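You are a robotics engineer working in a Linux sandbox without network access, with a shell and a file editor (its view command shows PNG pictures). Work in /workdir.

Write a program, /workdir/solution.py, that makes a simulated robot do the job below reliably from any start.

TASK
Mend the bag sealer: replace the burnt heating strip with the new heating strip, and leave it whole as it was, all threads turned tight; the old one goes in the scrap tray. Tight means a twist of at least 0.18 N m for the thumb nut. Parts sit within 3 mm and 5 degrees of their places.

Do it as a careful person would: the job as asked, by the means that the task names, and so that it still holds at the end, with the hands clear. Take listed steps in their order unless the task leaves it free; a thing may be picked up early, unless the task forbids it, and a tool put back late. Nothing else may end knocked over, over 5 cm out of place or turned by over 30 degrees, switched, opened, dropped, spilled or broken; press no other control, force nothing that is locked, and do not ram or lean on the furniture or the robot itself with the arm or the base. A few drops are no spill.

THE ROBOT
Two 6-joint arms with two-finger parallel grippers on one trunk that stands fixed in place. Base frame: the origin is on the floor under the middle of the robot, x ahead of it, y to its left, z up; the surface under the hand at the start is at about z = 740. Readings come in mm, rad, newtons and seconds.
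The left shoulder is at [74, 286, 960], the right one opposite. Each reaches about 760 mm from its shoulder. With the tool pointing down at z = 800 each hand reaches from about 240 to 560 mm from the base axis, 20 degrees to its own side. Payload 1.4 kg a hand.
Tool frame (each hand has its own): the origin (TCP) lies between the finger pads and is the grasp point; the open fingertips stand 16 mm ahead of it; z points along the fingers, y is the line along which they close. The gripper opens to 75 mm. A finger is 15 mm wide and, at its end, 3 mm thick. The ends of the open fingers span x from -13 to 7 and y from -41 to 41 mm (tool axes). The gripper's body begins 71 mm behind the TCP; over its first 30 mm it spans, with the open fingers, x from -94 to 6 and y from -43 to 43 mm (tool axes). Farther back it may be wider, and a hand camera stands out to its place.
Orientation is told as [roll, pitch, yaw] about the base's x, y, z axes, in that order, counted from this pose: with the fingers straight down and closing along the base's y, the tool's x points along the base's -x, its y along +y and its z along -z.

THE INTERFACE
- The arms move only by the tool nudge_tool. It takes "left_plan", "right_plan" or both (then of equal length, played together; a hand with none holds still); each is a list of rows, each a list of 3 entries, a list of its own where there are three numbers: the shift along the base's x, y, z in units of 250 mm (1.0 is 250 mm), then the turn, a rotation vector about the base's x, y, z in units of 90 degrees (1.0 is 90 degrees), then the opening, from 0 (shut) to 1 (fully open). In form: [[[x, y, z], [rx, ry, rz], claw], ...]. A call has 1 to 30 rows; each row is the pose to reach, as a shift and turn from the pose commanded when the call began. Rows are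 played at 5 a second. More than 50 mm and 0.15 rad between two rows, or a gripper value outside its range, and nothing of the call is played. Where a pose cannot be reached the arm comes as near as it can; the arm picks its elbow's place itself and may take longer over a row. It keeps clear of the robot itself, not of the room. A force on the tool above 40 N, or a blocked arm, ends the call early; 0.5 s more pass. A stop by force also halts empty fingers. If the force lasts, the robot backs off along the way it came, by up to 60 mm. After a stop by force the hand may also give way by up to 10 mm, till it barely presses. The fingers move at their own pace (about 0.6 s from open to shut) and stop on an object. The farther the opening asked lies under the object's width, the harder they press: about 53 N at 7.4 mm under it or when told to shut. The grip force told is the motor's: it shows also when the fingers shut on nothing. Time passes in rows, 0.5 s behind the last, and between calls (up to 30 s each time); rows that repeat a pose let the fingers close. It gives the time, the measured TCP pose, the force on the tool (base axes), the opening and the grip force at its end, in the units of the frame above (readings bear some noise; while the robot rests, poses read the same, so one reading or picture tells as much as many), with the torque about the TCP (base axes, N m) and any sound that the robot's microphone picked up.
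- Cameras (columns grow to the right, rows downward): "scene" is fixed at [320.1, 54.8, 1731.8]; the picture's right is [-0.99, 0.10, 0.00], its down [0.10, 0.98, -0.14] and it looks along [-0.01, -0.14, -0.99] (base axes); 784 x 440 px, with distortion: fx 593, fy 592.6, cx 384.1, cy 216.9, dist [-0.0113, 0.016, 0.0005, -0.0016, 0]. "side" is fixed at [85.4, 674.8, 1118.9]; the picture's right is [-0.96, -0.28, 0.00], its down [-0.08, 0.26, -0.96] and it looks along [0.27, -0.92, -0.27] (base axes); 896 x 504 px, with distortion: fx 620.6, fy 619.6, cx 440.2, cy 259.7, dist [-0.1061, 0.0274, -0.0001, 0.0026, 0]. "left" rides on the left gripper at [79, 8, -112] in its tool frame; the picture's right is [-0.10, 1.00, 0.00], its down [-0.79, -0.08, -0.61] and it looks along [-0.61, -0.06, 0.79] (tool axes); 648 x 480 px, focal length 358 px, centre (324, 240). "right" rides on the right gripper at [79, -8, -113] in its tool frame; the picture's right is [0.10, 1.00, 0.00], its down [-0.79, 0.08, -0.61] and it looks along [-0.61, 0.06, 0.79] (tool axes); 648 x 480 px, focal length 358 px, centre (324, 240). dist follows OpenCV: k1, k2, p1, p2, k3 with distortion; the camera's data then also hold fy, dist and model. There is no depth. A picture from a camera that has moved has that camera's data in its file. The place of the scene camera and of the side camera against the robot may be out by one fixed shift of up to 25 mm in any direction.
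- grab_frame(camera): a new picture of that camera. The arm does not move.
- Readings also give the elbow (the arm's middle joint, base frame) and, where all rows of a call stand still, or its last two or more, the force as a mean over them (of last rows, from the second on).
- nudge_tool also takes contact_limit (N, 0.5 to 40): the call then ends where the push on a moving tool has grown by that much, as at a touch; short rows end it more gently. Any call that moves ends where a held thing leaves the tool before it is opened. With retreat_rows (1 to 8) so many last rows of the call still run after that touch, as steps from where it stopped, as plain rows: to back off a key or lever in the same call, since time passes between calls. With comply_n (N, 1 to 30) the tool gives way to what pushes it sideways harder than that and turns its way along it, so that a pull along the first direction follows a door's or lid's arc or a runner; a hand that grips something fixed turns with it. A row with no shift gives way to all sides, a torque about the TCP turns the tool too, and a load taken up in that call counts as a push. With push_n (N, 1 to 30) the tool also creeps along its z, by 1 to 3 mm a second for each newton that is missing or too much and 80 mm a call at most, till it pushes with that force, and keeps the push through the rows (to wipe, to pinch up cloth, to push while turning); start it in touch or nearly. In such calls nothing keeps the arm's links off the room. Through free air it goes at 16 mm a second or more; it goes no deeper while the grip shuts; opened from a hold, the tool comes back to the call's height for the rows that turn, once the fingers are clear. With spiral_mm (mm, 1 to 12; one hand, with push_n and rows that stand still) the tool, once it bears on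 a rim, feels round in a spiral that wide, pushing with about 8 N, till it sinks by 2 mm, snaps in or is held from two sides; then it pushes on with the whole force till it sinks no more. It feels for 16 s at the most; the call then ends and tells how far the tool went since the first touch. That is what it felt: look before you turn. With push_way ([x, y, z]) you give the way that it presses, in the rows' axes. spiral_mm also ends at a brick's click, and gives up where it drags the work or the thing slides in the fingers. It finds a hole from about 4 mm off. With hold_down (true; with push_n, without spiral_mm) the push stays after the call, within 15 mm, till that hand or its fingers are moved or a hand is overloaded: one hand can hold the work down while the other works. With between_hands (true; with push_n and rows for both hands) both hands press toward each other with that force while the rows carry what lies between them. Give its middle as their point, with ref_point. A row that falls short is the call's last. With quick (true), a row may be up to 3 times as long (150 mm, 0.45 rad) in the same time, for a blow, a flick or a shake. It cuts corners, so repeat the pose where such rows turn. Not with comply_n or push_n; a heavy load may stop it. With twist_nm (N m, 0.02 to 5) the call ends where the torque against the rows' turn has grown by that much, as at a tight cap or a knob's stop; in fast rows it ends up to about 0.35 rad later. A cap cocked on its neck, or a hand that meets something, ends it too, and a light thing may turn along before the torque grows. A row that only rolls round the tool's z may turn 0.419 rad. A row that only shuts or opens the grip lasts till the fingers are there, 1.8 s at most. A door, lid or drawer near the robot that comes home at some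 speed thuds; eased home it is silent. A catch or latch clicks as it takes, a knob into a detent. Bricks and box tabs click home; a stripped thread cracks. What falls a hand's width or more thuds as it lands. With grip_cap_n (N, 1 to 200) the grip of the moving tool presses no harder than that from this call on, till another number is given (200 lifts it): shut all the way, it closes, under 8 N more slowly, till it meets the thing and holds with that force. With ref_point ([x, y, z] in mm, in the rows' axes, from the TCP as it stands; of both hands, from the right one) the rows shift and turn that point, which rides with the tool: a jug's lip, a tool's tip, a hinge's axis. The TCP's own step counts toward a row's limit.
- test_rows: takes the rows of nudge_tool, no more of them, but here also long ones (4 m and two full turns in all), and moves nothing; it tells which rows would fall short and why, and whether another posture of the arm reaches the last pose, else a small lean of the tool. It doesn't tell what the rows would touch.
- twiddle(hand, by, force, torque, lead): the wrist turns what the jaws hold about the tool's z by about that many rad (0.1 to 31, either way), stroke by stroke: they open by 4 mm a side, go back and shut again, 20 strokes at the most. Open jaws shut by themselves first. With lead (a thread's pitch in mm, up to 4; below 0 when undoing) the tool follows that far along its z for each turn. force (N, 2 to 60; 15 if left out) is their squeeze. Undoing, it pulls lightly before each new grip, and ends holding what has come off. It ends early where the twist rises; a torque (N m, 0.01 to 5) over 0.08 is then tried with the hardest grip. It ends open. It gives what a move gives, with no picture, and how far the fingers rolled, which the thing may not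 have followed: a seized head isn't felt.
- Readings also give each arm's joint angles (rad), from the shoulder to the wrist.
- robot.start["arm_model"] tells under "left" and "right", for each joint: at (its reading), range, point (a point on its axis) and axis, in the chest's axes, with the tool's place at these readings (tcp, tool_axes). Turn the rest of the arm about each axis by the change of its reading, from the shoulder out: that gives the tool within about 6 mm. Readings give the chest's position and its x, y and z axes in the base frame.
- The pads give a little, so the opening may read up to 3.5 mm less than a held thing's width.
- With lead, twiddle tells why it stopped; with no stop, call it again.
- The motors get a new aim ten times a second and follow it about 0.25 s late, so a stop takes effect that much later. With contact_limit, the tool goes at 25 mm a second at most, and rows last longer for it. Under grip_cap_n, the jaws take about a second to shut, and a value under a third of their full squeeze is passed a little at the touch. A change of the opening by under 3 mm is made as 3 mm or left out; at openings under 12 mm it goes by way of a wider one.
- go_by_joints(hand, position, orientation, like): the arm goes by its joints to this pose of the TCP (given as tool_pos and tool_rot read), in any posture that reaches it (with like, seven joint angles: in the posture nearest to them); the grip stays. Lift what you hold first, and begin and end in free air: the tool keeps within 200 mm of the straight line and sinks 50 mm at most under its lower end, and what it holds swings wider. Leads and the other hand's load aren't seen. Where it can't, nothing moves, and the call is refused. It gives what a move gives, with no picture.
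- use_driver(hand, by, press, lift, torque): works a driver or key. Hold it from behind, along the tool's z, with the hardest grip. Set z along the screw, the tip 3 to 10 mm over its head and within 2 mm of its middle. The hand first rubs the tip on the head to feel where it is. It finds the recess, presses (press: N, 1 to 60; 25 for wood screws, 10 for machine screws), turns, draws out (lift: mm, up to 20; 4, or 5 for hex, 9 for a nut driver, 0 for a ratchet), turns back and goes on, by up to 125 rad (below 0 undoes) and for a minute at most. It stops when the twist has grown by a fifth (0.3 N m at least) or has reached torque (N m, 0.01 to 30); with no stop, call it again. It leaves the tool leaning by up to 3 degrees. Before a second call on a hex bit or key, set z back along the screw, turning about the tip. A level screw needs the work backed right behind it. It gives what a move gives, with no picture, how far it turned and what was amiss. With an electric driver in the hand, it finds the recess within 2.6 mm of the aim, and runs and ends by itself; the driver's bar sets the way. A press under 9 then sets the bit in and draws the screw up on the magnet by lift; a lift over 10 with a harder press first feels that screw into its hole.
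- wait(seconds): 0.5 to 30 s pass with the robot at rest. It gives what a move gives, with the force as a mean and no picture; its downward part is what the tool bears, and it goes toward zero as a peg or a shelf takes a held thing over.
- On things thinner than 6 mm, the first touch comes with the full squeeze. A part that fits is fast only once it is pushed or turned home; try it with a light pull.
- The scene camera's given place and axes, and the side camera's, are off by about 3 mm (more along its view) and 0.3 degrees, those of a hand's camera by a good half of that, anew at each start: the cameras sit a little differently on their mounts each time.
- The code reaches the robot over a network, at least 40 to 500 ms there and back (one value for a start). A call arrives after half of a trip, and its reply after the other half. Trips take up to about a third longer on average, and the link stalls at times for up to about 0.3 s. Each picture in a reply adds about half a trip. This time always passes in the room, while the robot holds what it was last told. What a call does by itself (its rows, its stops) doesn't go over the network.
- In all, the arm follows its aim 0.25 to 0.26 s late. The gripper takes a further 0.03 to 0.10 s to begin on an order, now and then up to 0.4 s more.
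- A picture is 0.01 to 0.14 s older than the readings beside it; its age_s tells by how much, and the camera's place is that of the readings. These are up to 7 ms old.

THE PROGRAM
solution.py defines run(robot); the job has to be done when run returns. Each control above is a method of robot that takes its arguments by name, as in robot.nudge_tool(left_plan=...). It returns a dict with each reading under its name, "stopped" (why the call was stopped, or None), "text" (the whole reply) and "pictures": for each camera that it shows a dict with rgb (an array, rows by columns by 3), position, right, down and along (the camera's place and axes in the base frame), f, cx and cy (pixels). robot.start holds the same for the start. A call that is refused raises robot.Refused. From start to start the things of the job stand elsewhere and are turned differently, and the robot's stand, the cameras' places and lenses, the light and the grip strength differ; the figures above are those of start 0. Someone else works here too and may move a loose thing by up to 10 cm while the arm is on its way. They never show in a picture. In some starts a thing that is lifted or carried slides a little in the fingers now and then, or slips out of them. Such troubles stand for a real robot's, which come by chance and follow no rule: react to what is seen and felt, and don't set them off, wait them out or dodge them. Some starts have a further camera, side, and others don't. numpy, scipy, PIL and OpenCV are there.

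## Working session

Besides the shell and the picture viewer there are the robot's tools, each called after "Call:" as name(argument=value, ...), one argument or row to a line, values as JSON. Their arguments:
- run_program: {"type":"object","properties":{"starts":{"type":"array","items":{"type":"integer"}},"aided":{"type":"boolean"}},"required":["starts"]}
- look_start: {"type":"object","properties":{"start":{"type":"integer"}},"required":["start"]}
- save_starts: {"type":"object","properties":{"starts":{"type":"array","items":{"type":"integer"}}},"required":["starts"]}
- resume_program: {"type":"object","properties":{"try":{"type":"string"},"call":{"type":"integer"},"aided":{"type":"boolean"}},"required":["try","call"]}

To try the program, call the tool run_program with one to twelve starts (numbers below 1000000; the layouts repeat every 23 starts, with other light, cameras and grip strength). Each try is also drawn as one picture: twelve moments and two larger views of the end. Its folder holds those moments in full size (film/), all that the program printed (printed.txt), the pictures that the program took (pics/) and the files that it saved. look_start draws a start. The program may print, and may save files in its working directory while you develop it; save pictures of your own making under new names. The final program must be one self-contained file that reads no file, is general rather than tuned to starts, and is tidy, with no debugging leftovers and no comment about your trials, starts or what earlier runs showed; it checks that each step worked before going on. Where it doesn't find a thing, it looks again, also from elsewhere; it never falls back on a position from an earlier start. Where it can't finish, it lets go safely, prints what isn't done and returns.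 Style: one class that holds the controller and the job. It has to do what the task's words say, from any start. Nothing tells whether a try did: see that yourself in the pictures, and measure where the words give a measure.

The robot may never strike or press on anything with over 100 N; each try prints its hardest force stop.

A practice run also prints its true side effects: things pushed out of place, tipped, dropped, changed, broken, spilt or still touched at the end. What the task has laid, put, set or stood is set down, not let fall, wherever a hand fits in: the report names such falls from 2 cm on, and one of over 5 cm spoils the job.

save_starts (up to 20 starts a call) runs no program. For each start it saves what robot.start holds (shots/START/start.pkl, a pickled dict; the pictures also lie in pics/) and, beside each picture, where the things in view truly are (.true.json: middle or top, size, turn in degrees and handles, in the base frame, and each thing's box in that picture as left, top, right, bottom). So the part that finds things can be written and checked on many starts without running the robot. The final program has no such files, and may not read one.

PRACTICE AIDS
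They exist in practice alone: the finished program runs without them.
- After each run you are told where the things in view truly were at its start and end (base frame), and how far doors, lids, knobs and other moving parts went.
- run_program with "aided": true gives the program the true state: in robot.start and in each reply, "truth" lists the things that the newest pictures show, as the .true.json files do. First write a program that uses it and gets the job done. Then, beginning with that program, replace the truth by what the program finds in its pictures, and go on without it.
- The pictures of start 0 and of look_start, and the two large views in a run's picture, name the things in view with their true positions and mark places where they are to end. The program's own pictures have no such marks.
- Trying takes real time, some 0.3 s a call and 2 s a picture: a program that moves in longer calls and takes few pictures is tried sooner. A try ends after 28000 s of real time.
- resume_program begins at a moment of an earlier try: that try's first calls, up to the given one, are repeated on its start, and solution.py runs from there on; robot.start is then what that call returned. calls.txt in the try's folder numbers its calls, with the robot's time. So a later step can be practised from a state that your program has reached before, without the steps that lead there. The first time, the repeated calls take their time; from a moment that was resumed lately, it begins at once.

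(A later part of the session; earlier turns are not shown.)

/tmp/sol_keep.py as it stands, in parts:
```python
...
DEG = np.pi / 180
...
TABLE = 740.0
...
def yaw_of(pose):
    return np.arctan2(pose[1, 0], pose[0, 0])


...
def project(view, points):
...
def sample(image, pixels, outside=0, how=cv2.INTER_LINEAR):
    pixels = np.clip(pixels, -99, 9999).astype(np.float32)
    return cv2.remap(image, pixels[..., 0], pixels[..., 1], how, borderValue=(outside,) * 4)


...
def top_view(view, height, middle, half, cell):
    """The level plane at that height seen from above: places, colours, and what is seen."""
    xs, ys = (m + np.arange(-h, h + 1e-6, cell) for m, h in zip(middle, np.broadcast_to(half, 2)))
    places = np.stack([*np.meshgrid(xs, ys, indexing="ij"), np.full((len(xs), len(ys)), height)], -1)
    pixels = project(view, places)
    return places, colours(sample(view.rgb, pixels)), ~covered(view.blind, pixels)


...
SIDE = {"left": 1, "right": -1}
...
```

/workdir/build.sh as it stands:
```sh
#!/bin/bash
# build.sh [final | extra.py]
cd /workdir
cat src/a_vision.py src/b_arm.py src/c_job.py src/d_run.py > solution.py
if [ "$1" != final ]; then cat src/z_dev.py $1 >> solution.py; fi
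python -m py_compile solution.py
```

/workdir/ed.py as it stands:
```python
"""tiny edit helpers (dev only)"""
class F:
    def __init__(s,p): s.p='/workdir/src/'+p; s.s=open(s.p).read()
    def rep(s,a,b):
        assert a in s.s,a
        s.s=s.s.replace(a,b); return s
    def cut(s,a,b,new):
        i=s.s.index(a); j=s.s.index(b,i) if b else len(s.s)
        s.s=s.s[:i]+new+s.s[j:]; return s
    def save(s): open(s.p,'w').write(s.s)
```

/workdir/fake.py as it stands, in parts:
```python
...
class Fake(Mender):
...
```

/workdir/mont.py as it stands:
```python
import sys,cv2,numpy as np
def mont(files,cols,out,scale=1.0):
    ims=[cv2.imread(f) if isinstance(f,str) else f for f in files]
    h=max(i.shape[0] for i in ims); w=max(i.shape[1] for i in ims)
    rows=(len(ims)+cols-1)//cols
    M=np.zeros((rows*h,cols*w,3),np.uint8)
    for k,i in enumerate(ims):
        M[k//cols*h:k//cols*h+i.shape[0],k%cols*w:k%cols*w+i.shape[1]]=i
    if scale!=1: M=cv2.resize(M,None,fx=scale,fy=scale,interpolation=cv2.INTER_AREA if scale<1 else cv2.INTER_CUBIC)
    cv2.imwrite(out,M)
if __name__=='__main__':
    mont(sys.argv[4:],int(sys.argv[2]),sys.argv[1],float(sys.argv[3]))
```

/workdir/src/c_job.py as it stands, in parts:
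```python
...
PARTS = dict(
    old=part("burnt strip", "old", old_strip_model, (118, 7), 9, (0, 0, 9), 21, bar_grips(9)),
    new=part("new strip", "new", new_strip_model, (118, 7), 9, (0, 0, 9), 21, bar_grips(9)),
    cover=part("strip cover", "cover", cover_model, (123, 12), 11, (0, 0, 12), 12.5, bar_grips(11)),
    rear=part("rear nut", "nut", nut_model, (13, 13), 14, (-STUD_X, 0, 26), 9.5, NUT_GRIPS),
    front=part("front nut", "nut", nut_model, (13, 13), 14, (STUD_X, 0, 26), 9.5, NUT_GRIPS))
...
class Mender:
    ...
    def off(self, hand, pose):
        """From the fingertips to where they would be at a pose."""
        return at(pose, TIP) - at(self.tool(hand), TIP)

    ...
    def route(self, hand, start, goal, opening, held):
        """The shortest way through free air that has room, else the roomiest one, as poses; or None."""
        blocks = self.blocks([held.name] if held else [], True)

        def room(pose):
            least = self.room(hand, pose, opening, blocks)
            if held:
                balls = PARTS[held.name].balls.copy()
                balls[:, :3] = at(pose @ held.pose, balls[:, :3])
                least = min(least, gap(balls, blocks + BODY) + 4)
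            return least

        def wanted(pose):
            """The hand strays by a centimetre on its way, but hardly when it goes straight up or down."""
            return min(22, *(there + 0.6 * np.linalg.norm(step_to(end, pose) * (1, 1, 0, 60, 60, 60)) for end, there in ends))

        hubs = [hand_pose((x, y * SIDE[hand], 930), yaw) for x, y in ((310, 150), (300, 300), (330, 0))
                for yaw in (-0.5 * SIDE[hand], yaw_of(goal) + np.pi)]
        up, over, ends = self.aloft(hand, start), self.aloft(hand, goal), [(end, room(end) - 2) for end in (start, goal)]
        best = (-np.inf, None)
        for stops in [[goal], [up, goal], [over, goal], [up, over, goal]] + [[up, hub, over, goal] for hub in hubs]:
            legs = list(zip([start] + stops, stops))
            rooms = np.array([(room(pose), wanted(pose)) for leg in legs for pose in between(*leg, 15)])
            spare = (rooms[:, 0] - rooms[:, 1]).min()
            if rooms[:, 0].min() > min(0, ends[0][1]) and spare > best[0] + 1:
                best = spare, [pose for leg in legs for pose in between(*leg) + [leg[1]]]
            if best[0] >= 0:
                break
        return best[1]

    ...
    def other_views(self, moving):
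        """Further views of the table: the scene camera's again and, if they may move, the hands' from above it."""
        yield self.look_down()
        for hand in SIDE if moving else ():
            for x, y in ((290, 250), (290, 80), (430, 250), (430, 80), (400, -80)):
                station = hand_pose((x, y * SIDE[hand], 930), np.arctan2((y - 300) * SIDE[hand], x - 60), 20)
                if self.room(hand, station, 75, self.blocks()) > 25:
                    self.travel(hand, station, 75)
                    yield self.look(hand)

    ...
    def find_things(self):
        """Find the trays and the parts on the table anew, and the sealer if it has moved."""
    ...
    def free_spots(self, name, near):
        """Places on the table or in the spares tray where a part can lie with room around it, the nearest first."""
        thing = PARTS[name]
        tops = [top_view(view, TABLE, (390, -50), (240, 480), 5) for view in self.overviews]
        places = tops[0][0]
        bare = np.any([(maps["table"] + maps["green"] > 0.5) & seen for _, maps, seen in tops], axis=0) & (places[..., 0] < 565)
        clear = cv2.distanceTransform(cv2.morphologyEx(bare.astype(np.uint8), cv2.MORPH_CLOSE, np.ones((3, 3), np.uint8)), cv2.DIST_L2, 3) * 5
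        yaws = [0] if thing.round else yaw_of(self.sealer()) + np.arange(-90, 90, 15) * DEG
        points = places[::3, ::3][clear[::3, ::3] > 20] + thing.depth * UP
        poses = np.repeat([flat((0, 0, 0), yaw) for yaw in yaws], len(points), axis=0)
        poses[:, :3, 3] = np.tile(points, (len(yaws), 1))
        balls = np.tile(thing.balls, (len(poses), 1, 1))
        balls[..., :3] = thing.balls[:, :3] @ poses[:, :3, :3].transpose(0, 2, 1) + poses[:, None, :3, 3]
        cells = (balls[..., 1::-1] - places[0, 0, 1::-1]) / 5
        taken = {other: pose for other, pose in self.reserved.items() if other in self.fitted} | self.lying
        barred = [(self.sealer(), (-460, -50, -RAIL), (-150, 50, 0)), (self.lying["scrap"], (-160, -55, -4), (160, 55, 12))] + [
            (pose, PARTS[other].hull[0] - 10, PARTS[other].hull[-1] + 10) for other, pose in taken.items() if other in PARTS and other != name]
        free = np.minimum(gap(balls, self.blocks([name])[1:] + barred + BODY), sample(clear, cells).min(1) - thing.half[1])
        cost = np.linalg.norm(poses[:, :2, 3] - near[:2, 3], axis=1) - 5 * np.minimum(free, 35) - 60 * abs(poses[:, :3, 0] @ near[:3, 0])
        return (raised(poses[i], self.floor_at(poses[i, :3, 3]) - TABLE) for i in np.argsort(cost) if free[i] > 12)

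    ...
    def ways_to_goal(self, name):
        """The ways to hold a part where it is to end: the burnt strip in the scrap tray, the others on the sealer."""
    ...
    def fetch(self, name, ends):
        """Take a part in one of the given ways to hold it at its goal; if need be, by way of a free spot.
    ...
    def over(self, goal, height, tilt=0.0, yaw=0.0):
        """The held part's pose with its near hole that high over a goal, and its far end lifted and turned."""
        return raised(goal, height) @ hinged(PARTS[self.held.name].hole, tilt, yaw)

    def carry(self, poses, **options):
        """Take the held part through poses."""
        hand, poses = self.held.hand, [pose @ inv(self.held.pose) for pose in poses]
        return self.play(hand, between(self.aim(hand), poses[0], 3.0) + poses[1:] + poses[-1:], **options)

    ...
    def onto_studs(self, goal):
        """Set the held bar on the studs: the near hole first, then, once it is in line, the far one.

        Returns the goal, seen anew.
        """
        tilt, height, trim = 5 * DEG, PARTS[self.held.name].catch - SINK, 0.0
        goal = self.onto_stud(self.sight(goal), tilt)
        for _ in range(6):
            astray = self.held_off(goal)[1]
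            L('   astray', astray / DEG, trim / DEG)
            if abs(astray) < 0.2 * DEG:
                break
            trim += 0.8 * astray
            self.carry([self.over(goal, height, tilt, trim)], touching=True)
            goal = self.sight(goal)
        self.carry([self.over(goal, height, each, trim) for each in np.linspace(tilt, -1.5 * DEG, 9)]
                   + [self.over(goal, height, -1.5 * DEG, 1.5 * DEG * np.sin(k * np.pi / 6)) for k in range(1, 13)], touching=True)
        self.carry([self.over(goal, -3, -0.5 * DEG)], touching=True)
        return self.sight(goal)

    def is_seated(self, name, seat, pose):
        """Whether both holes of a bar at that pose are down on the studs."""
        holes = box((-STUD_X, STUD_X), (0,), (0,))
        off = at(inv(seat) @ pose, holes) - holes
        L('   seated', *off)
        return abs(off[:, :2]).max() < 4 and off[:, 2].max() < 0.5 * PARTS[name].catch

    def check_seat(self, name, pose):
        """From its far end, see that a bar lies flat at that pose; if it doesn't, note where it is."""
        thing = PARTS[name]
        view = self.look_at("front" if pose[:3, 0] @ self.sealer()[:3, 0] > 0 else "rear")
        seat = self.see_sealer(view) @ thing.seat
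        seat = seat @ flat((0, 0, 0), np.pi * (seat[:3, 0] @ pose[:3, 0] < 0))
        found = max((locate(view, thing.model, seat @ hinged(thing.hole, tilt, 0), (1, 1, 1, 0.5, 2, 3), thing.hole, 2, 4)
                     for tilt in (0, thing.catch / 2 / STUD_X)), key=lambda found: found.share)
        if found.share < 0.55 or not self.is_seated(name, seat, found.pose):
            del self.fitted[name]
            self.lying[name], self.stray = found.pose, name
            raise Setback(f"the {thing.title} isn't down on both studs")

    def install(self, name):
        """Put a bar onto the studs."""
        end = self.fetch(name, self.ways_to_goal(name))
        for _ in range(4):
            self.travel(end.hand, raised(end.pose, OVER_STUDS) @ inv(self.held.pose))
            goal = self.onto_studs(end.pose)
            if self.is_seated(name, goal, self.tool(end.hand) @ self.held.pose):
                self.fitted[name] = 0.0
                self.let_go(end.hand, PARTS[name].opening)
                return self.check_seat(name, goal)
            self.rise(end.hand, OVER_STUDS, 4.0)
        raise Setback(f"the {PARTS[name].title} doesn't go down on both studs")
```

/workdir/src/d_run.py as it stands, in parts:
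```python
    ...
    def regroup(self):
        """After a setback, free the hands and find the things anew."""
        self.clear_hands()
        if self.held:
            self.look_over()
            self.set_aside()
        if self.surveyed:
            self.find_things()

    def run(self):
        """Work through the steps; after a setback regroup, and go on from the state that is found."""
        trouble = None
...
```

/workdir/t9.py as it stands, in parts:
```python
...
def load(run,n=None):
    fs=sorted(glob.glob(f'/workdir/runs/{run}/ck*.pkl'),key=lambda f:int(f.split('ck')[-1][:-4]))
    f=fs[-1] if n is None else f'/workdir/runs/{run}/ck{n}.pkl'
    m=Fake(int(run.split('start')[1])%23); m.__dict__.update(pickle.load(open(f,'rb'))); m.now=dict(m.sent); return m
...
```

View /workdir/v/a.png

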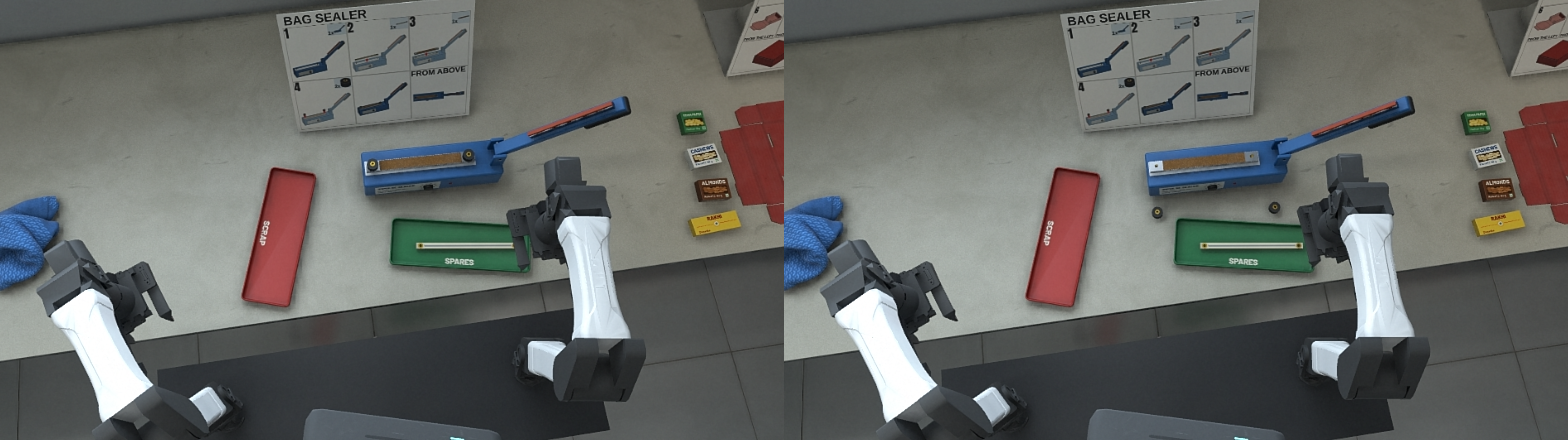

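```bash
cd /workdir && cat > t18.py <<'EOF'
from fake import *
def pp(T): return '%s %s' % (T[:3, 3].round(0), (Rotation.from_matrix(T[:3, :3]).as_euler('xyz') / DEG).round(0))
ims=[]
for run,lay in (('032_start43/ck125',20),('032_start33/ck23',10),('032_start37/ck23',14),('032_start44/ck23',21)):
    m=Fake(lay); d=pickle.load(open(f'runs/{run}.pkl','rb')); m.__dict__.update(d); m.now=dict(m.sent)
    tops=[top_view(v,TABLE,(390,-50),(240,580),2.5) for v in m.overviews]
    row=[]
    for v,(pl,maps,seen) in zip(m.overviews,tops):
        im=np.clip(sample(v.rgb,project(v,pl)),0,255)[...,::-1].copy(); b=(maps['table']+maps['green']>.5)&seen
        im[~seen]*=0.3; im[seen&~b]=im[seen&~b]*0.6+(100,0,100); row.append(im[::-1,::-1])
    ims.append(np.hstack(row))
cv2.imwrite('v/a.png',np.vstack(ims))
EOF
python t18.py
```

```text
[ WARN:0@1.341] global loadsave.cpp:1063 imwrite_ Unsupported depth image for selected encoder is fallbacked to CV_8U.
```

View /workdir/v/a.png

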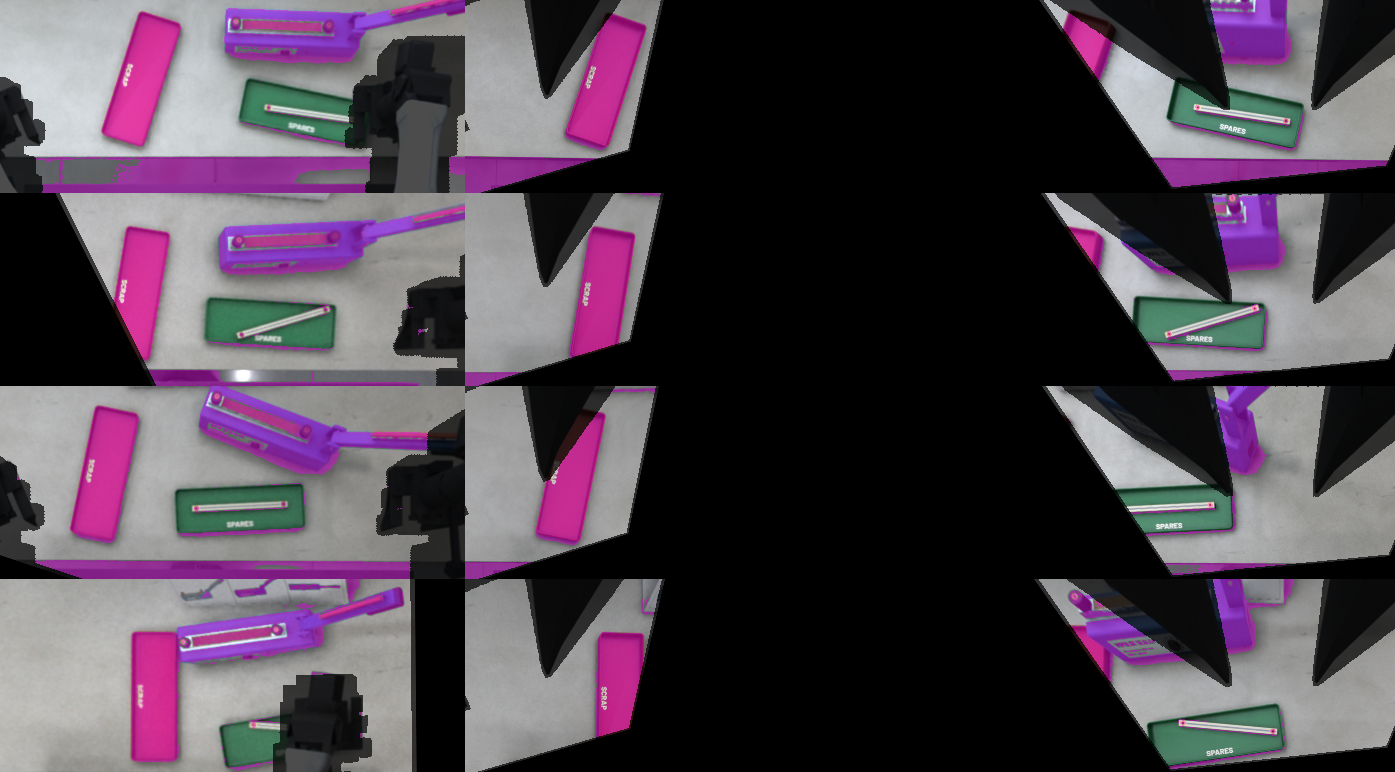

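```bash
cd /workdir && python - <<'EOF'
from ed import F
f = F('c_job.py')
f.rep('''for yaw in (-0.5 * SIDE[hand], yaw_of(goal) + np.pi)]''', '''for yaw in (-0.5 * SIDE[hand], yaw_of(goal) + np.pi, yaw_of(start) + np.pi)]''')
f.rep('''top_view(view, TABLE, (390, -50), (240, 480), 5)''', '''top_view(view, TABLE, (390, -65), (240, 540), 5)''')
f.rep('''((290, 250), (290, 80), (430, 250), (430, 80), (400, -80))''', '''((270, 420), (290, 250), (290, 80), (430, 250), (430, 80), (400, -80))''')
f.rep('''        self.carry([self.over(goal, height, each, trim) for each in np.linspace(tilt, -1.5 * DEG, 9)]
                   + [self.over(goal, height, -1.5 * DEG, 1.5 * DEG * np.sin(k * np.pi / 6)) for k in range(1, 13)], touching=True)
''', '''        self.carry([self.over(goal, height, each, trim) for each in np.linspace(tilt, 0.5 * DEG, 6)]
                   + [self.over(goal, height, (0.5 - 2.5 * k) * DEG, (2 - k) * DEG * np.sin(3 * np.pi * k)) for k in np.linspace(0, 1, 19)[1:]],
                   touching=True)
''')
f.rep('''        return abs(off[:, :2]).max() < 4 and off[:, 2].max() < 0.5 * PARTS[name].catch''', '''        return abs(off[:, :2]).max() < 4 and off[:, 2].max() < 5''')
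f.rep('''    def is_seated(self, name, seat, pose):''', '''    def is_seated(self, seat, pose):''')
f.rep('self.is_seated(name, ', 'self.is_seated(')
f.rep('''        end = self.fetch(name, self.ways_to_goal(name))
        for _ in range(4):''', '''        end = self.fetch(name, self.ways_to_goal(name))
        for _ in range(3):''')
f.save()
f = F('d_run.py')
f.rep('''        if self.surveyed:
            self.find_things()
''', '''        if self.surveyed:
            self.find_things()
            if self.tries > 1:
                self.overviews += self.other_views(True)
''')
f.save()
EOF
echo "_DROP.update(p=0.4, most=3)" > /tmp/drop.py; ./build.sh /tmp/drop.py
```

```text
(no output)
```

Call:
run_program(
  starts=[45,46,47,48,49,50,51,55],
  aided=true,
)

```text
start 45: the program ran to its end; ended at 1054 s after 467 calls; force stops 0; side effects: none; picture: runs/033_start45/film.png
truly, at the start (base frame, mm): bag sealer middle [478.0, -62.0, 803.0], turned -90.0 degrees; new heating strip middle [248.0, -108.0, 748.0], turned -100.0 degrees; strip cover middle [482.0, -34.0, 823.0], turned -90.0 degrees; thumb nut middle [483.0, 74.0, 836.0], turned -90.0 degrees; thumb nut middle [482.0, -142.0, 836.0], turned -90.0 degrees; scrap tray top [338.0, 276.0, 744.0], turned -171.0 degrees; spares tray middle [243.0, -107.0, 748.0], turned -100.0 degrees; sealer arm middle [481.0, -336.0, 958.0], turned to 140.0 degrees (shut 0.0, open 140.0); scrap tray middle [338.0, 276.0, 748.0], turned -171.0 degrees; bag sealer leaflet middle [674.0, 7.0, 873.0], turned -93.0 degrees
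truly, at the end (base frame, mm): bag sealer middle [478.0, -62.0, 803.0], turned -90.0 degrees; new heating strip middle [483.0, -34.0, 821.0], turned -90.0 degrees; strip cover middle [483.0, -33.0, 823.0], turned -90.0 degrees; thumb nut middle [483.0, 74.0, 836.0], turned 160.0 degrees; thumb nut middle [482.0, -142.0, 836.0], turned -142.0 degrees; burnt heating strip middle [349.0, 275.0, 748.0], turned 10.0 degrees; scrap tray top [338.0, 276.0, 744.0], turned -171.0 degrees; sealer arm middle [481.0, -337.0, 958.0], turned to 140.0 degrees (shut 0.0, open 140.0); scrap tray middle [338.0, 276.0, 748.0], turned -171.0 degrees; spares tray middle [243.0, -107.0, 748.0], turned -100.0 degrees
truly, parts that move: sealer arm turns from 0 (shut) to 140 (open) degrees: 140 at the start, 140 to 140 on the way, 140 at the end
Setback: DROPPED the front.
Setback: DROPPED the old.
Setback: the new strip slipped out of the fingers.
Setback: DROPPED the cover.
The sealer is mended.
cpu 91

start 46: the program ran to its end; ended at 946 s after 373 calls; force stops 1, the hardest at 40 N; side effects: strip burnt was dropped, not set down; picture: runs/033_start46/film.png
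truly, at the start (base frame, mm): bag sealer middle [472.0, -126.0, 803.0], turned -97.0 degrees; new heating strip middle [277.0, -247.0, 748.0], turned -95.0 degrees; strip cover middle [480.0, -98.0, 823.0], turned -97.0 degrees; thumb nut middle [493.0, 9.0, 836.0], turned -97.0 degrees; thumb nut middle [466.0, -206.0, 836.0], turned -97.0 degrees; scrap tray top [326.0, 146.0, 744.0], turned 174.0 degrees; spares tray middle [256.0, -241.0, 748.0], turned -101.0 degrees; scrap tray middle [326.0, 146.0, 748.0], turned 174.0 degrees; sealer arm middle [441.0, -398.0, 958.0], turned to 140.0 degrees (shut 0.0, open 140.0); bag sealer leaflet middle [674.0, -124.0, 873.0], turned -91.0 degrees
truly, at the end (base frame, mm): bag sealer middle [471.0, -126.0, 803.0], turned -97.0 degrees; new heating strip middle [277.0, -247.0, 748.0], turned -95.0 degrees; strip cover middle [376.0, -88.0, 745.0], turned -97.0 degrees; thumb nut middle [519.0, 107.0, 747.0], turned -66.0 degrees; thumb nut middle [352.0, -267.0, 747.0], turned -46.0 degrees; burnt heating strip middle [418.0, -3.0, 756.0], turned -99.0 degrees; scrap tray top [326.0, 146.0, 744.0], turned 174.0 degrees; sealer arm middle [442.0, -398.0, 958.0], turned to 140.0 degrees (shut 0.0, open 140.0); spares tray middle [256.0, -241.0, 748.0], turned -101.0 degrees; scrap tray middle [326.0, 146.0, 748.0], turned 174.0 degrees
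truly, parts that move: sealer arm turns from 0 (shut) to 140 (open) degrees: 140 at the start, 140 to 140 on the way, 140 at the end
Setback: DROPPED the old.
Setback: the right arm was stopped on its way.
Setback: the burnt strip isn't where it was.
Setback: the burnt strip isn't where it was.
Setback: the burnt strip isn't where it was.
Setback: the burnt strip isn't where it was.
Setback: the burnt strip isn't where it was.
Setback: the burnt strip isn't where it was.
Not done: pick up the burnt strip; lay the burnt strip in the scrap tray; fit the new strip; fit the strip cover; screw the front nut on; screw the rear nut on.
cpu 169

start 47: the program ran to its end; ended at 1314 s after 592 calls; force stops 0; side effects: none; picture: runs/033_start47/film.png
truly, at the start (base frame, mm): bag sealer middle [468.0, -73.0, 803.0], turned -99.0 degrees; new heating strip middle [283.0, -43.0, 748.0], turned 107.0 degrees; strip cover middle [476.0, -46.0, 823.0], turned -99.0 degrees; thumb nut middle [493.0, 60.0, 836.0], turned -99.0 degrees; thumb nut middle [460.0, -153.0, 836.0], turned -99.0 degrees; scrap tray top [383.0, 282.0, 744.0], turned -174.0 degrees; sealer arm middle [431.0, -345.0, 958.0], turned to 140.0 degrees (shut 0.0, open 140.0); spares tray middle [295.0, -78.0, 748.0], turned -86.0 degrees; scrap tray middle [383.0, 282.0, 748.0], turned -174.0 degrees; bag sealer leaflet middle [723.0, -102.0, 873.0], turned -79.0 degrees
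truly, at the end (base frame, mm): bag sealer middle [466.0, -73.0, 803.0], turned -98.0 degrees; new heating strip middle [474.0, -44.0, 821.0], turned 82.0 degrees; strip cover middle [475.0, -45.0, 823.0], turned -98.0 degrees; thumb nut middle [488.0, 62.0, 836.0], turned -66.0 degrees; thumb nut middle [459.0, -152.0, 836.0], turned 155.0 degrees; burnt heating strip middle [385.0, 281.0, 748.0], turned 6.0 degrees; scrap tray top [383.0, 282.0, 744.0], turned -174.0 degrees; sealer arm middle [433.0, -345.0, 958.0], turned to 140.0 degrees (shut 0.0, open 140.0); scrap tray middle [383.0, 282.0, 748.0], turned -174.0 degrees; spares tray middle [295.0, -78.0, 748.0], turned -86.0 degrees
truly, parts that move: sealer arm turns from 0 (shut) to 140 (open) degrees: 140 at the start, 140 to 140 on the way, 140 at the end
Setback: DROPPED the front.
Setback: the fingers missed the nut.
Setback: the fingers missed the nut.
Setback: the fingers missed the nut.
Setback: the fingers missed the nut.
Setback: DROPPED the rear.
Setback: DROPPED the cover.
Setback: the rear nut slipped out of the fingers.
The sealer is mended.
cpu 119

start 48: the program ran to its end; ended at 1134 s after 511 calls; force stops 0; side effects: none; picture: runs/033_start48/film.png
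truly, at the start (base frame, mm): bag sealer middle [446.0, -79.0, 803.0], turned -88.0 degrees; new heating strip middle [237.0, -75.0, 748.0], turned -92.0 degrees; strip cover middle [449.0, -51.0, 823.0], turned -88.0 degrees; thumb nut middle [445.0, 57.0, 836.0], turned -88.0 degrees; thumb nut middle [454.0, -159.0, 836.0], turned -88.0 degrees; burnt heating strip middle [449.0, -51.0, 821.0], turned -88.0 degrees; scrap tray top [366.0, 228.0, 744.0], turned -161.0 degrees; spares tray middle [232.0, -75.0, 748.0], turned -92.0 degrees; sealer arm middle [461.0, -353.0, 958.0], turned to 140.0 degrees (shut 0.0, open 140.0); scrap tray middle [366.0, 228.0, 748.0], turned -161.0 degrees; bag sealer leaflet middle [673.0, -18.0, 873.0], turned -95.0 degrees
truly, at the end (base frame, mm): bag sealer middle [447.0, -79.0, 803.0], turned -88.0 degrees; new heating strip middle [450.0, -50.0, 821.0], turned -88.0 degrees; strip cover middle [450.0, -50.0, 823.0], turned -88.0 degrees; thumb nut middle [445.0, 57.0, 836.0], turned -152.0 degrees; thumb nut middle [454.0, -159.0, 836.0], turned -38.0 degrees; burnt heating strip middle [371.0, 210.0, 748.0], turned -161.0 degrees; scrap tray top [366.0, 228.0, 744.0], turned -161.0 degrees; sealer arm middle [462.0, -353.0, 958.0], turned to 140.0 degrees (shut 0.0, open 140.0); scrap tray middle [366.0, 228.0, 748.0], turned -161.0 degrees; spares tray middle [232.0, -75.0, 748.0], turned -92.0 degrees
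truly, parts that move: sealer arm turns from 0 (shut) to 140 (open) degrees: 140 at the start, 140 to 140 on the way, 140 at the end
Setback: DROPPED the old.
Setback: DROPPED the new.
Setback: the fingers missed the new strip.
Setback: the rear nut isn't where it was.
The sealer is mended.
cpu 155

start 49: the program ran to its end; ended at 951 s after 337 calls; force stops 0; side effects: none; picture: runs/033_start49/film.png
truly, at the start (base frame, mm): bag sealer middle [467.0, -121.0, 803.0], turned -98.0 degrees; new heating strip middle [275.0, -66.0, 748.0], turned -90.0 degrees; strip cover middle [475.0, -94.0, 823.0], turned -98.0 degrees; thumb nut middle [490.0, 13.0, 836.0], turned -98.0 degrees; thumb nut middle [460.0, -201.0, 836.0], turned -98.0 degrees; scrap tray top [377.0, 194.0, 744.0], turned 180.0 degrees; sealer arm middle [432.0, -393.0, 958.0], turned to 140.0 degrees (shut 0.0, open 140.0); spares tray middle [270.0, -66.0, 748.0], turned -90.0 degrees; scrap tray middle [377.0, 194.0, 748.0], turned 180.0 degrees; bag sealer leaflet middle [672.0, -107.0, 873.0], turned -93.0 degrees
truly, at the end (base frame, mm): bag sealer middle [466.0, -121.0, 803.0], turned -98.0 degrees; new heating strip middle [275.0, -66.0, 748.0], turned -90.0 degrees; strip cover middle [443.0, -88.0, 820.0], turned -98.0 degrees; thumb nut middle [494.0, 93.0, 747.0], turned 156.0 degrees; thumb nut middle [336.0, -269.0, 747.0], turned -45.0 degrees; burnt heating strip middle [475.0, -94.0, 821.0], turned -98.0 degrees; scrap tray top [377.0, 194.0, 744.0], turned 180.0 degrees; sealer arm middle [433.0, -393.0, 958.0], turned to 140.0 degrees (shut 0.0, open 140.0); scrap tray middle [377.0, 194.0, 748.0], turned 180.0 degrees; spares tray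 middle [270.0, -66.0, 748.0], turned -90.0 degrees
truly, parts that move: sealer arm turns from 0 (shut) to 140 (open) degrees: 140 at the start, 140 to 140 on the way, 140 at the end
Setback: the strip cover slipped out of the fingers.
Setback: the strip cover isn't to be seen.
Setback: the strip cover isn't to be seen.
Setback: the strip cover isn't to be seen.
Setback: the strip cover isn't to be seen.
Setback: the strip cover isn't to be seen.
Setback: the strip cover isn't to be seen.
Setback: the strip cover isn't to be seen.
Not done: pick up the strip cover; lay the burnt strip in the scrap tray; fit the new strip; fit the strip cover; screw the front nut on; screw the rear nut on.
cpu 334

start 50: the program ran to its end; ended at 1043 s after 479 calls; force stops 0; side effects: none; picture: runs/033_start50/film.png
truly, at the start (base frame, mm): bag sealer middle [442.0, -47.0, 803.0], turned -97.0 degrees; new heating strip middle [243.0, -80.0, 748.0], turned 88.0 degrees; strip cover middle [450.0, -20.0, 823.0], turned -97.0 degrees; thumb nut middle [463.0, 87.0, 836.0], turned -97.0 degrees; thumb nut middle [436.0, -127.0, 836.0], turned -97.0 degrees; scrap tray top [344.0, 268.0, 744.0], turned 178.0 degrees; sealer arm middle [410.0, -319.0, 958.0], turned to 140.0 degrees (shut 0.0, open 140.0); spares tray middle [248.0, -53.0, 748.0], turned -90.0 degrees; scrap tray middle [344.0, 268.0, 748.0], turned 178.0 degrees; bag sealer leaflet middle [675.0, 57.0, 873.0], turned -85.0 degrees
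truly, at the end (base frame, mm): bag sealer middle [442.0, -47.0, 803.0], turned -97.0 degrees; new heating strip middle [450.0, -19.0, 821.0], turned 83.0 degrees; strip cover middle [451.0, -19.0, 823.0], turned -97.0 degrees; thumb nut middle [463.0, 87.0, 836.0], turned -155.0 degrees; thumb nut middle [436.0, -127.0, 836.0], turned -155.0 degrees; burnt heating strip middle [342.0, 266.0, 748.0], turned -2.0 degrees; scrap tray top [344.0, 268.0, 744.0], turned 178.0 degrees; sealer arm middle [411.0, -319.0, 958.0], turned to 140.0 degrees (shut 0.0, open 140.0); scrap tray middle [344.0, 268.0, 748.0], turned 178.0 degrees; spares tray middle [248.0, -53.0, 748.0], turned -90.0 degrees
truly, parts that move: sealer arm turns from 0 (shut) to 140 (open) degrees: 140 at the start, 140 to 140 on the way, 140 at the end
Setback: DROPPED the rear.
Setback: DROPPED the old.
Setback: DROPPED the new.
Setback: the fingers missed the new strip.
The sealer is mended.
cpu 108

start 51: the program ran to its end; ended at 1104 s after 446 calls; force stops 0; side effects: none; picture: runs/033_start51/film.png
truly, at the start (base frame, mm): bag sealer middle [445.0, -44.0, 803.0], turned -89.0 degrees; new heating strip middle [221.0, -89.0, 748.0], turned 93.0 degrees; strip cover middle [449.0, -16.0, 823.0], turned -89.0 degrees; thumb nut middle [447.0, 92.0, 836.0], turned -89.0 degrees; thumb nut middle [451.0, -124.0, 836.0], turned -89.0 degrees; burnt heating strip middle [449.0, -16.0, 821.0], turned -89.0 degrees; scrap tray top [391.0, 277.0, 744.0], turned 177.0 degrees; sealer arm middle [454.0, -318.0, 958.0], turned to 140.0 degrees (shut 0.0, open 140.0); spares tray middle [245.0, -61.0, 748.0], turned -99.0 degrees; scrap tray middle [391.0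, 277.0, 748.0], turned 177.0 degrees
truly, at the end (base frame, mm): bag sealer middle [445.0, -44.0, 803.0], turned -89.0 degrees; new heating strip middle [448.0, -15.0, 821.0], turned 91.0 degrees; strip cover middle [449.0, -15.0, 823.0], turned -89.0 degrees; thumb nut middle [446.0, 92.0, 836.0], turned -150.0 degrees; thumb nut middle [450.0, -124.0, 836.0], turned 172.0 degrees; burnt heating strip middle [402.0, 277.0, 748.0], turned -4.0 degrees; scrap tray top [391.0, 277.0, 744.0], turned 177.0 degrees; sealer arm middle [455.0, -318.0, 958.0], turned to 140.0 degrees (shut 0.0, open 140.0); scrap tray middle [391.0, 277.0, 748.0], turned 177.0 degrees; spares tray middle [244.0, -61.0, 748.0], turned -99.0 degrees
truly, parts that move: sealer arm turns from 0 (shut) to 140 (open) degrees: 140 at the start, 140 to 140 on the way, 140 at the end
Setback: DROPPED the new.
Setback: DROPPED the cover.
Setback: DROPPED the rear.
The sealer is mended.
cpu 80

start 55: the program ran to its end; ended at 514 s after 287 calls; force stops 0; side effects: none; picture: runs/033_start55/film.png
truly, at the start (base frame, mm): bag sealer middle [434.0, -133.0, 803.0], turned -99.0 degrees; new heating strip middle [179.0, -143.0, 744.0], turned 90.0 degrees; strip cover middle [443.0, -106.0, 823.0], turned -99.0 degrees; thumb nut middle [460.0, 1.0, 836.0], turned -99.0 degrees; thumb nut middle [426.0, -213.0, 836.0], turned -99.0 degrees; scrap tray top [326.0, 144.0, 744.0], turned -178.0 degrees; sealer arm middle [394.0, -404.0, 958.0], turned to 140.0 degrees (shut 0.0, open 140.0); spares tray middle [271.0, -161.0, 748.0], turned -92.0 degrees; scrap tray middle [326.0, 144.0, 748.0], turned -178.0 degrees; bag sealer leaflet middle [676.0,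 -96.0, 873.0], turned -81.0 degrees
truly, at the end (base frame, mm): bag sealer middle [434.0, -133.0, 803.0], turned -99.0 degrees; new heating strip middle [270.0, -157.0, 748.0], turned 80.0 degrees; strip cover middle [442.0, -106.0, 823.0], turned -99.0 degrees; thumb nut middle [424.0, 13.0, 828.0], turned -99.0 degrees; thumb nut middle [425.0, -212.0, 836.0], turned -99.0 degrees; scrap tray top [326.0, 144.0, 744.0], turned -178.0 degrees; sealer arm middle [395.0, -404.0, 958.0], turned to 140.0 degrees (shut 0.0, open 140.0); spares tray middle [271.0, -161.0, 748.0], turned -92.0 degrees; scrap tray middle [326.0, 144.0, 748.0], turned -178.0 degrees
truly, parts that move: sealer arm turns from 0 (shut) to 140 (open) degrees: 140 at the start, 140 to 140 on the way, 140 at the end
Setback: DROPPED the front.
Setback: the front nut isn't to be seen.
Setback: the front nut isn't to be seen.
Setback: the front nut isn't to be seen.
Setback: the front nut isn't to be seen.
Setback: the front nut isn't to be seen.
Setback: the front nut isn't to be seen.
Setback: the front nut isn't to be seen.
Not done: pick up the front nut; take the rear nut off; take the cover off; lay the burnt strip in the scrap tray; fit the new strip; fit the strip cover; screw the front nut on; screw the rear nut on.
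cpu 95
```

```bash
cd /workdir && grep -hE "DROP |STRAY|left the tool" runs/033_*/log.txt | sed -E "s/ +/ /g; s/truth.*//; s/F\[.*stopped/stopped/" | uniq -f2 | cut -c1-150 | awk '!/STRAY/ || !seen[$4 int($6/8) int($7/8)]++' ; python - <<'EOF'
import glob,cv2,numpy as np,json
ims=[]
for r,name in (('46','burnt heating strip'),('49','strip cover'),('55','thumb nut')):
    fs=sorted(glob.glob(f'/workdir/runs/033_start{r}/pics/*.png'))
    print(r,[f[-14:] for f in fs[-14:]])
EOF
```

```text
 171.0 #63 DROP front row 2 [525. 160. 896.] [ 0. 0. -16.8]
 177.0 #69 STRAY front [538.3 138.9 754. ] [-0. -0. 0.] 
 418.5 #169 DROP old row 3 [390. -35. 892.7] [ 0. 0. 89.4]
 425.0 #175 STRAY old [403.1 -38.7 749.1] [ 0. 0. 91.7] 
 504.0 #216 nudge r n9 d[ 1. 0.4 29. ] r[-0.2 -0.2 0.2] -> [240.2, -173.5, 792.1] stopped in row 9 (right hand): the held thing left the tool; the com
 510.1 #222 STRAY new [ 255.5 -111.7 753. ] [ 0. -0. 80.] 
 601.2 #268 DROP cover row 15 [481. -40. 896.6] [ 0. 0. 89.5]
 610.5 #274 STRAY cover [407.2 -5. 750.9] [ 0. -0. 96.4] 
 433.6 #157 DROP old row 5 [439.1 -20.7 892.5] [ 0.3 0.2 52.5]
 441.0 #163 STRAY old [ 610.1 -313.7 749. ] [-0. -0. 85.6] 
 494.4 #172 STRAY old [418.9 -7.8 758.4] [ 0.2 -4.6 81.6] 
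 569.9 #206 STRAY old [418.7 -9.4 758.3] [ 0.2 -4.6 81.6] 
 175.6 #62 DROP front row 7 [488.8 58.2 874.5] [ 0.3 -0.4 -15.7]
 208.4 #77 nudge l n13 d[-3.6 -4.6 -0.2] r[ -3.9 0.8 137.6] {'quick': True} -> [502.3, 52.9, 863.2] stopped in row 9 (left hand): the held thing left 
 276.4 #116 nudge l n13 d[-4.2 -4.7 -1.4] r[ -3.3 1.5 137.6] {'quick': True} -> [506.6, 51.6, 864.6] stopped in row 9 (left hand): the held thing left
 342.0 #154 nudge l n13 d[-3.9 -4.4 0. ] r[ -3.6 0.8 137.7] {'quick': True} -> [503.1, 50.6, 861.9] stopped in row 10 (left hand): the held thing left
 409.2 #194 nudge l n13 d[-3.3 -3.9 -1.9] r[ -4. 1.7 137.9] {'quick': True} -> [500.2, 51.2, 863.5] stopped in row 9 (left hand): the held thing left 
 637.5 #286 DROP rear row 17 [ 300. -290. 839.3] [ 0. 0. 77.4]
 650.0 #294 STRAY rear [ 305.3 -291.2 754. ] [-0. -0. 0.] 
 690.9 #313 DROP cover row 5 [468.5 -49.1 852.5] [ 0. -0. 81.9]
 700.9 #321 STRAY cover [471.5 -46.8 836.9] [-0. -0. 82.4] 
1104.2 #507 nudge r n22 d[122.4 207. 132.6] r[-1.1 -0.3 71.9] -> [307.2, -209.6, 934.9] stopped in row 10 (right hand): the held thing left the tool; 
1107.6 #511 STRAY rear [ 323.2 -273.6 754. ] [-0. 0. 0.] 
 369.7 #150 DROP old row 0 [445.2 -46.4 893.6] [ -0.8 0.6 -88.4]
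 376.4 #156 STRAY old [453.9 -52.6 824.1] [ 0. 0. 92.2] 
 473.5 #202 DROP new row 0 [455.6 -53.2 871.7] [-0. -5. 91.8]
 482.0 #210 STRAY new [453.4 -77.8 824.2] [-0. -0. 92.] 
 576.8 #233 STRAY new [451.6 -28.8 824.1] [ 0. 0. 91.9] 
 375.3 #140 nudge r n12 d[-96.5 67.4 -88. ] r[ 0.4 -0. -0.5] -> [404.9, -112.9, 905.8] stopped in row 5 (right hand): the held thing left the tool; th
 314.3 #113 DROP rear row 10 [359.1 -62.1 893.4] [ -0. 0.1 102.2]
 322.3 #119 STRAY rear [372.4 -69. 754. ] [-0. 0. 0.] 
 401.3 #159 DROP old row 17 [344. 264. 781.] [ 0. 0. -2.]
 411.9 #167 STRAY old [346.2 257.8 753. ] [ 0. 0. 178.8] 
 482.9 #208 DROP new row 0 [448.6 -23.1 862.7] [-0. -5. 82.2]
 491.9 #216 STRAY new [442.6 -13.1 824. ] [-0. 0. 82.4] 
 446.8 #168 DROP new row 0 [442.3 -17.7 868. ] [-0.4 -1.8 90.4]
 584.4 #235 DROP cover row 7 [415.3 -9.4 895.6] [ 0.2 0.3 86.9]
 866.9 #350 DROP rear row 2 [ 325.2 -169.8 868.1] [ 0.6 0.5 75.6]
 873.6 #356 STRAY rear [ 341.2 -164.5 754. ] [-0. -0. 0.] 
 208.1 #86 DROP front row 2 [424.7 16.8 882.3] [ 0.3 0.3 -56.6]
46 ['/387_right.png', '/388_scene.png', 's/390_left.png', 's/392_left.png', 's/394_left.png', 's/396_left.png', 's/398_left.png', 's/400_left.png', '/403_right.png', '/405_right.png', '/407_right.png', '/409_right.png', '/411_right.png', 's/416_left.png']
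49 ['s/355_left.png', '/356_right.png', '/357_scene.png', 's/359_left.png', 's/361_left.png', 's/363_left.png', 's/365_left.png', 's/367_left.png', 's/369_left.png', '/372_right.png', '/374_right.png', '/377_right.png', '/379_right.png', '/381_right.png']
55 ['s/296_left.png', '/297_right.png', '/298_scene.png', 's/300_left.png', 's/302_left.png', 's/304_left.png', 's/306_left.png', 's/308_left.png', 's/310_left.png', '/313_right.png', '/315_right.png', '/318_right.png', '/320_right.png', '/322_right.png']
```

```bash
cd /workdir && python mont.py v/a.png 3 0.8 runs/033_start46/pics/388_scene.png runs/033_start46/pics/411_right.png runs/033_start46/pics/416_left.png runs/033_start49/pics/357_scene.png runs/033_start49/pics/379_right.png runs/033_start49/pics/367_left.png runs/033_start55/pics/298_scene.png runs/033_start55/pics/310_left.png runs/033_start55/pics/322_right.png
```

```text
(no output)
```

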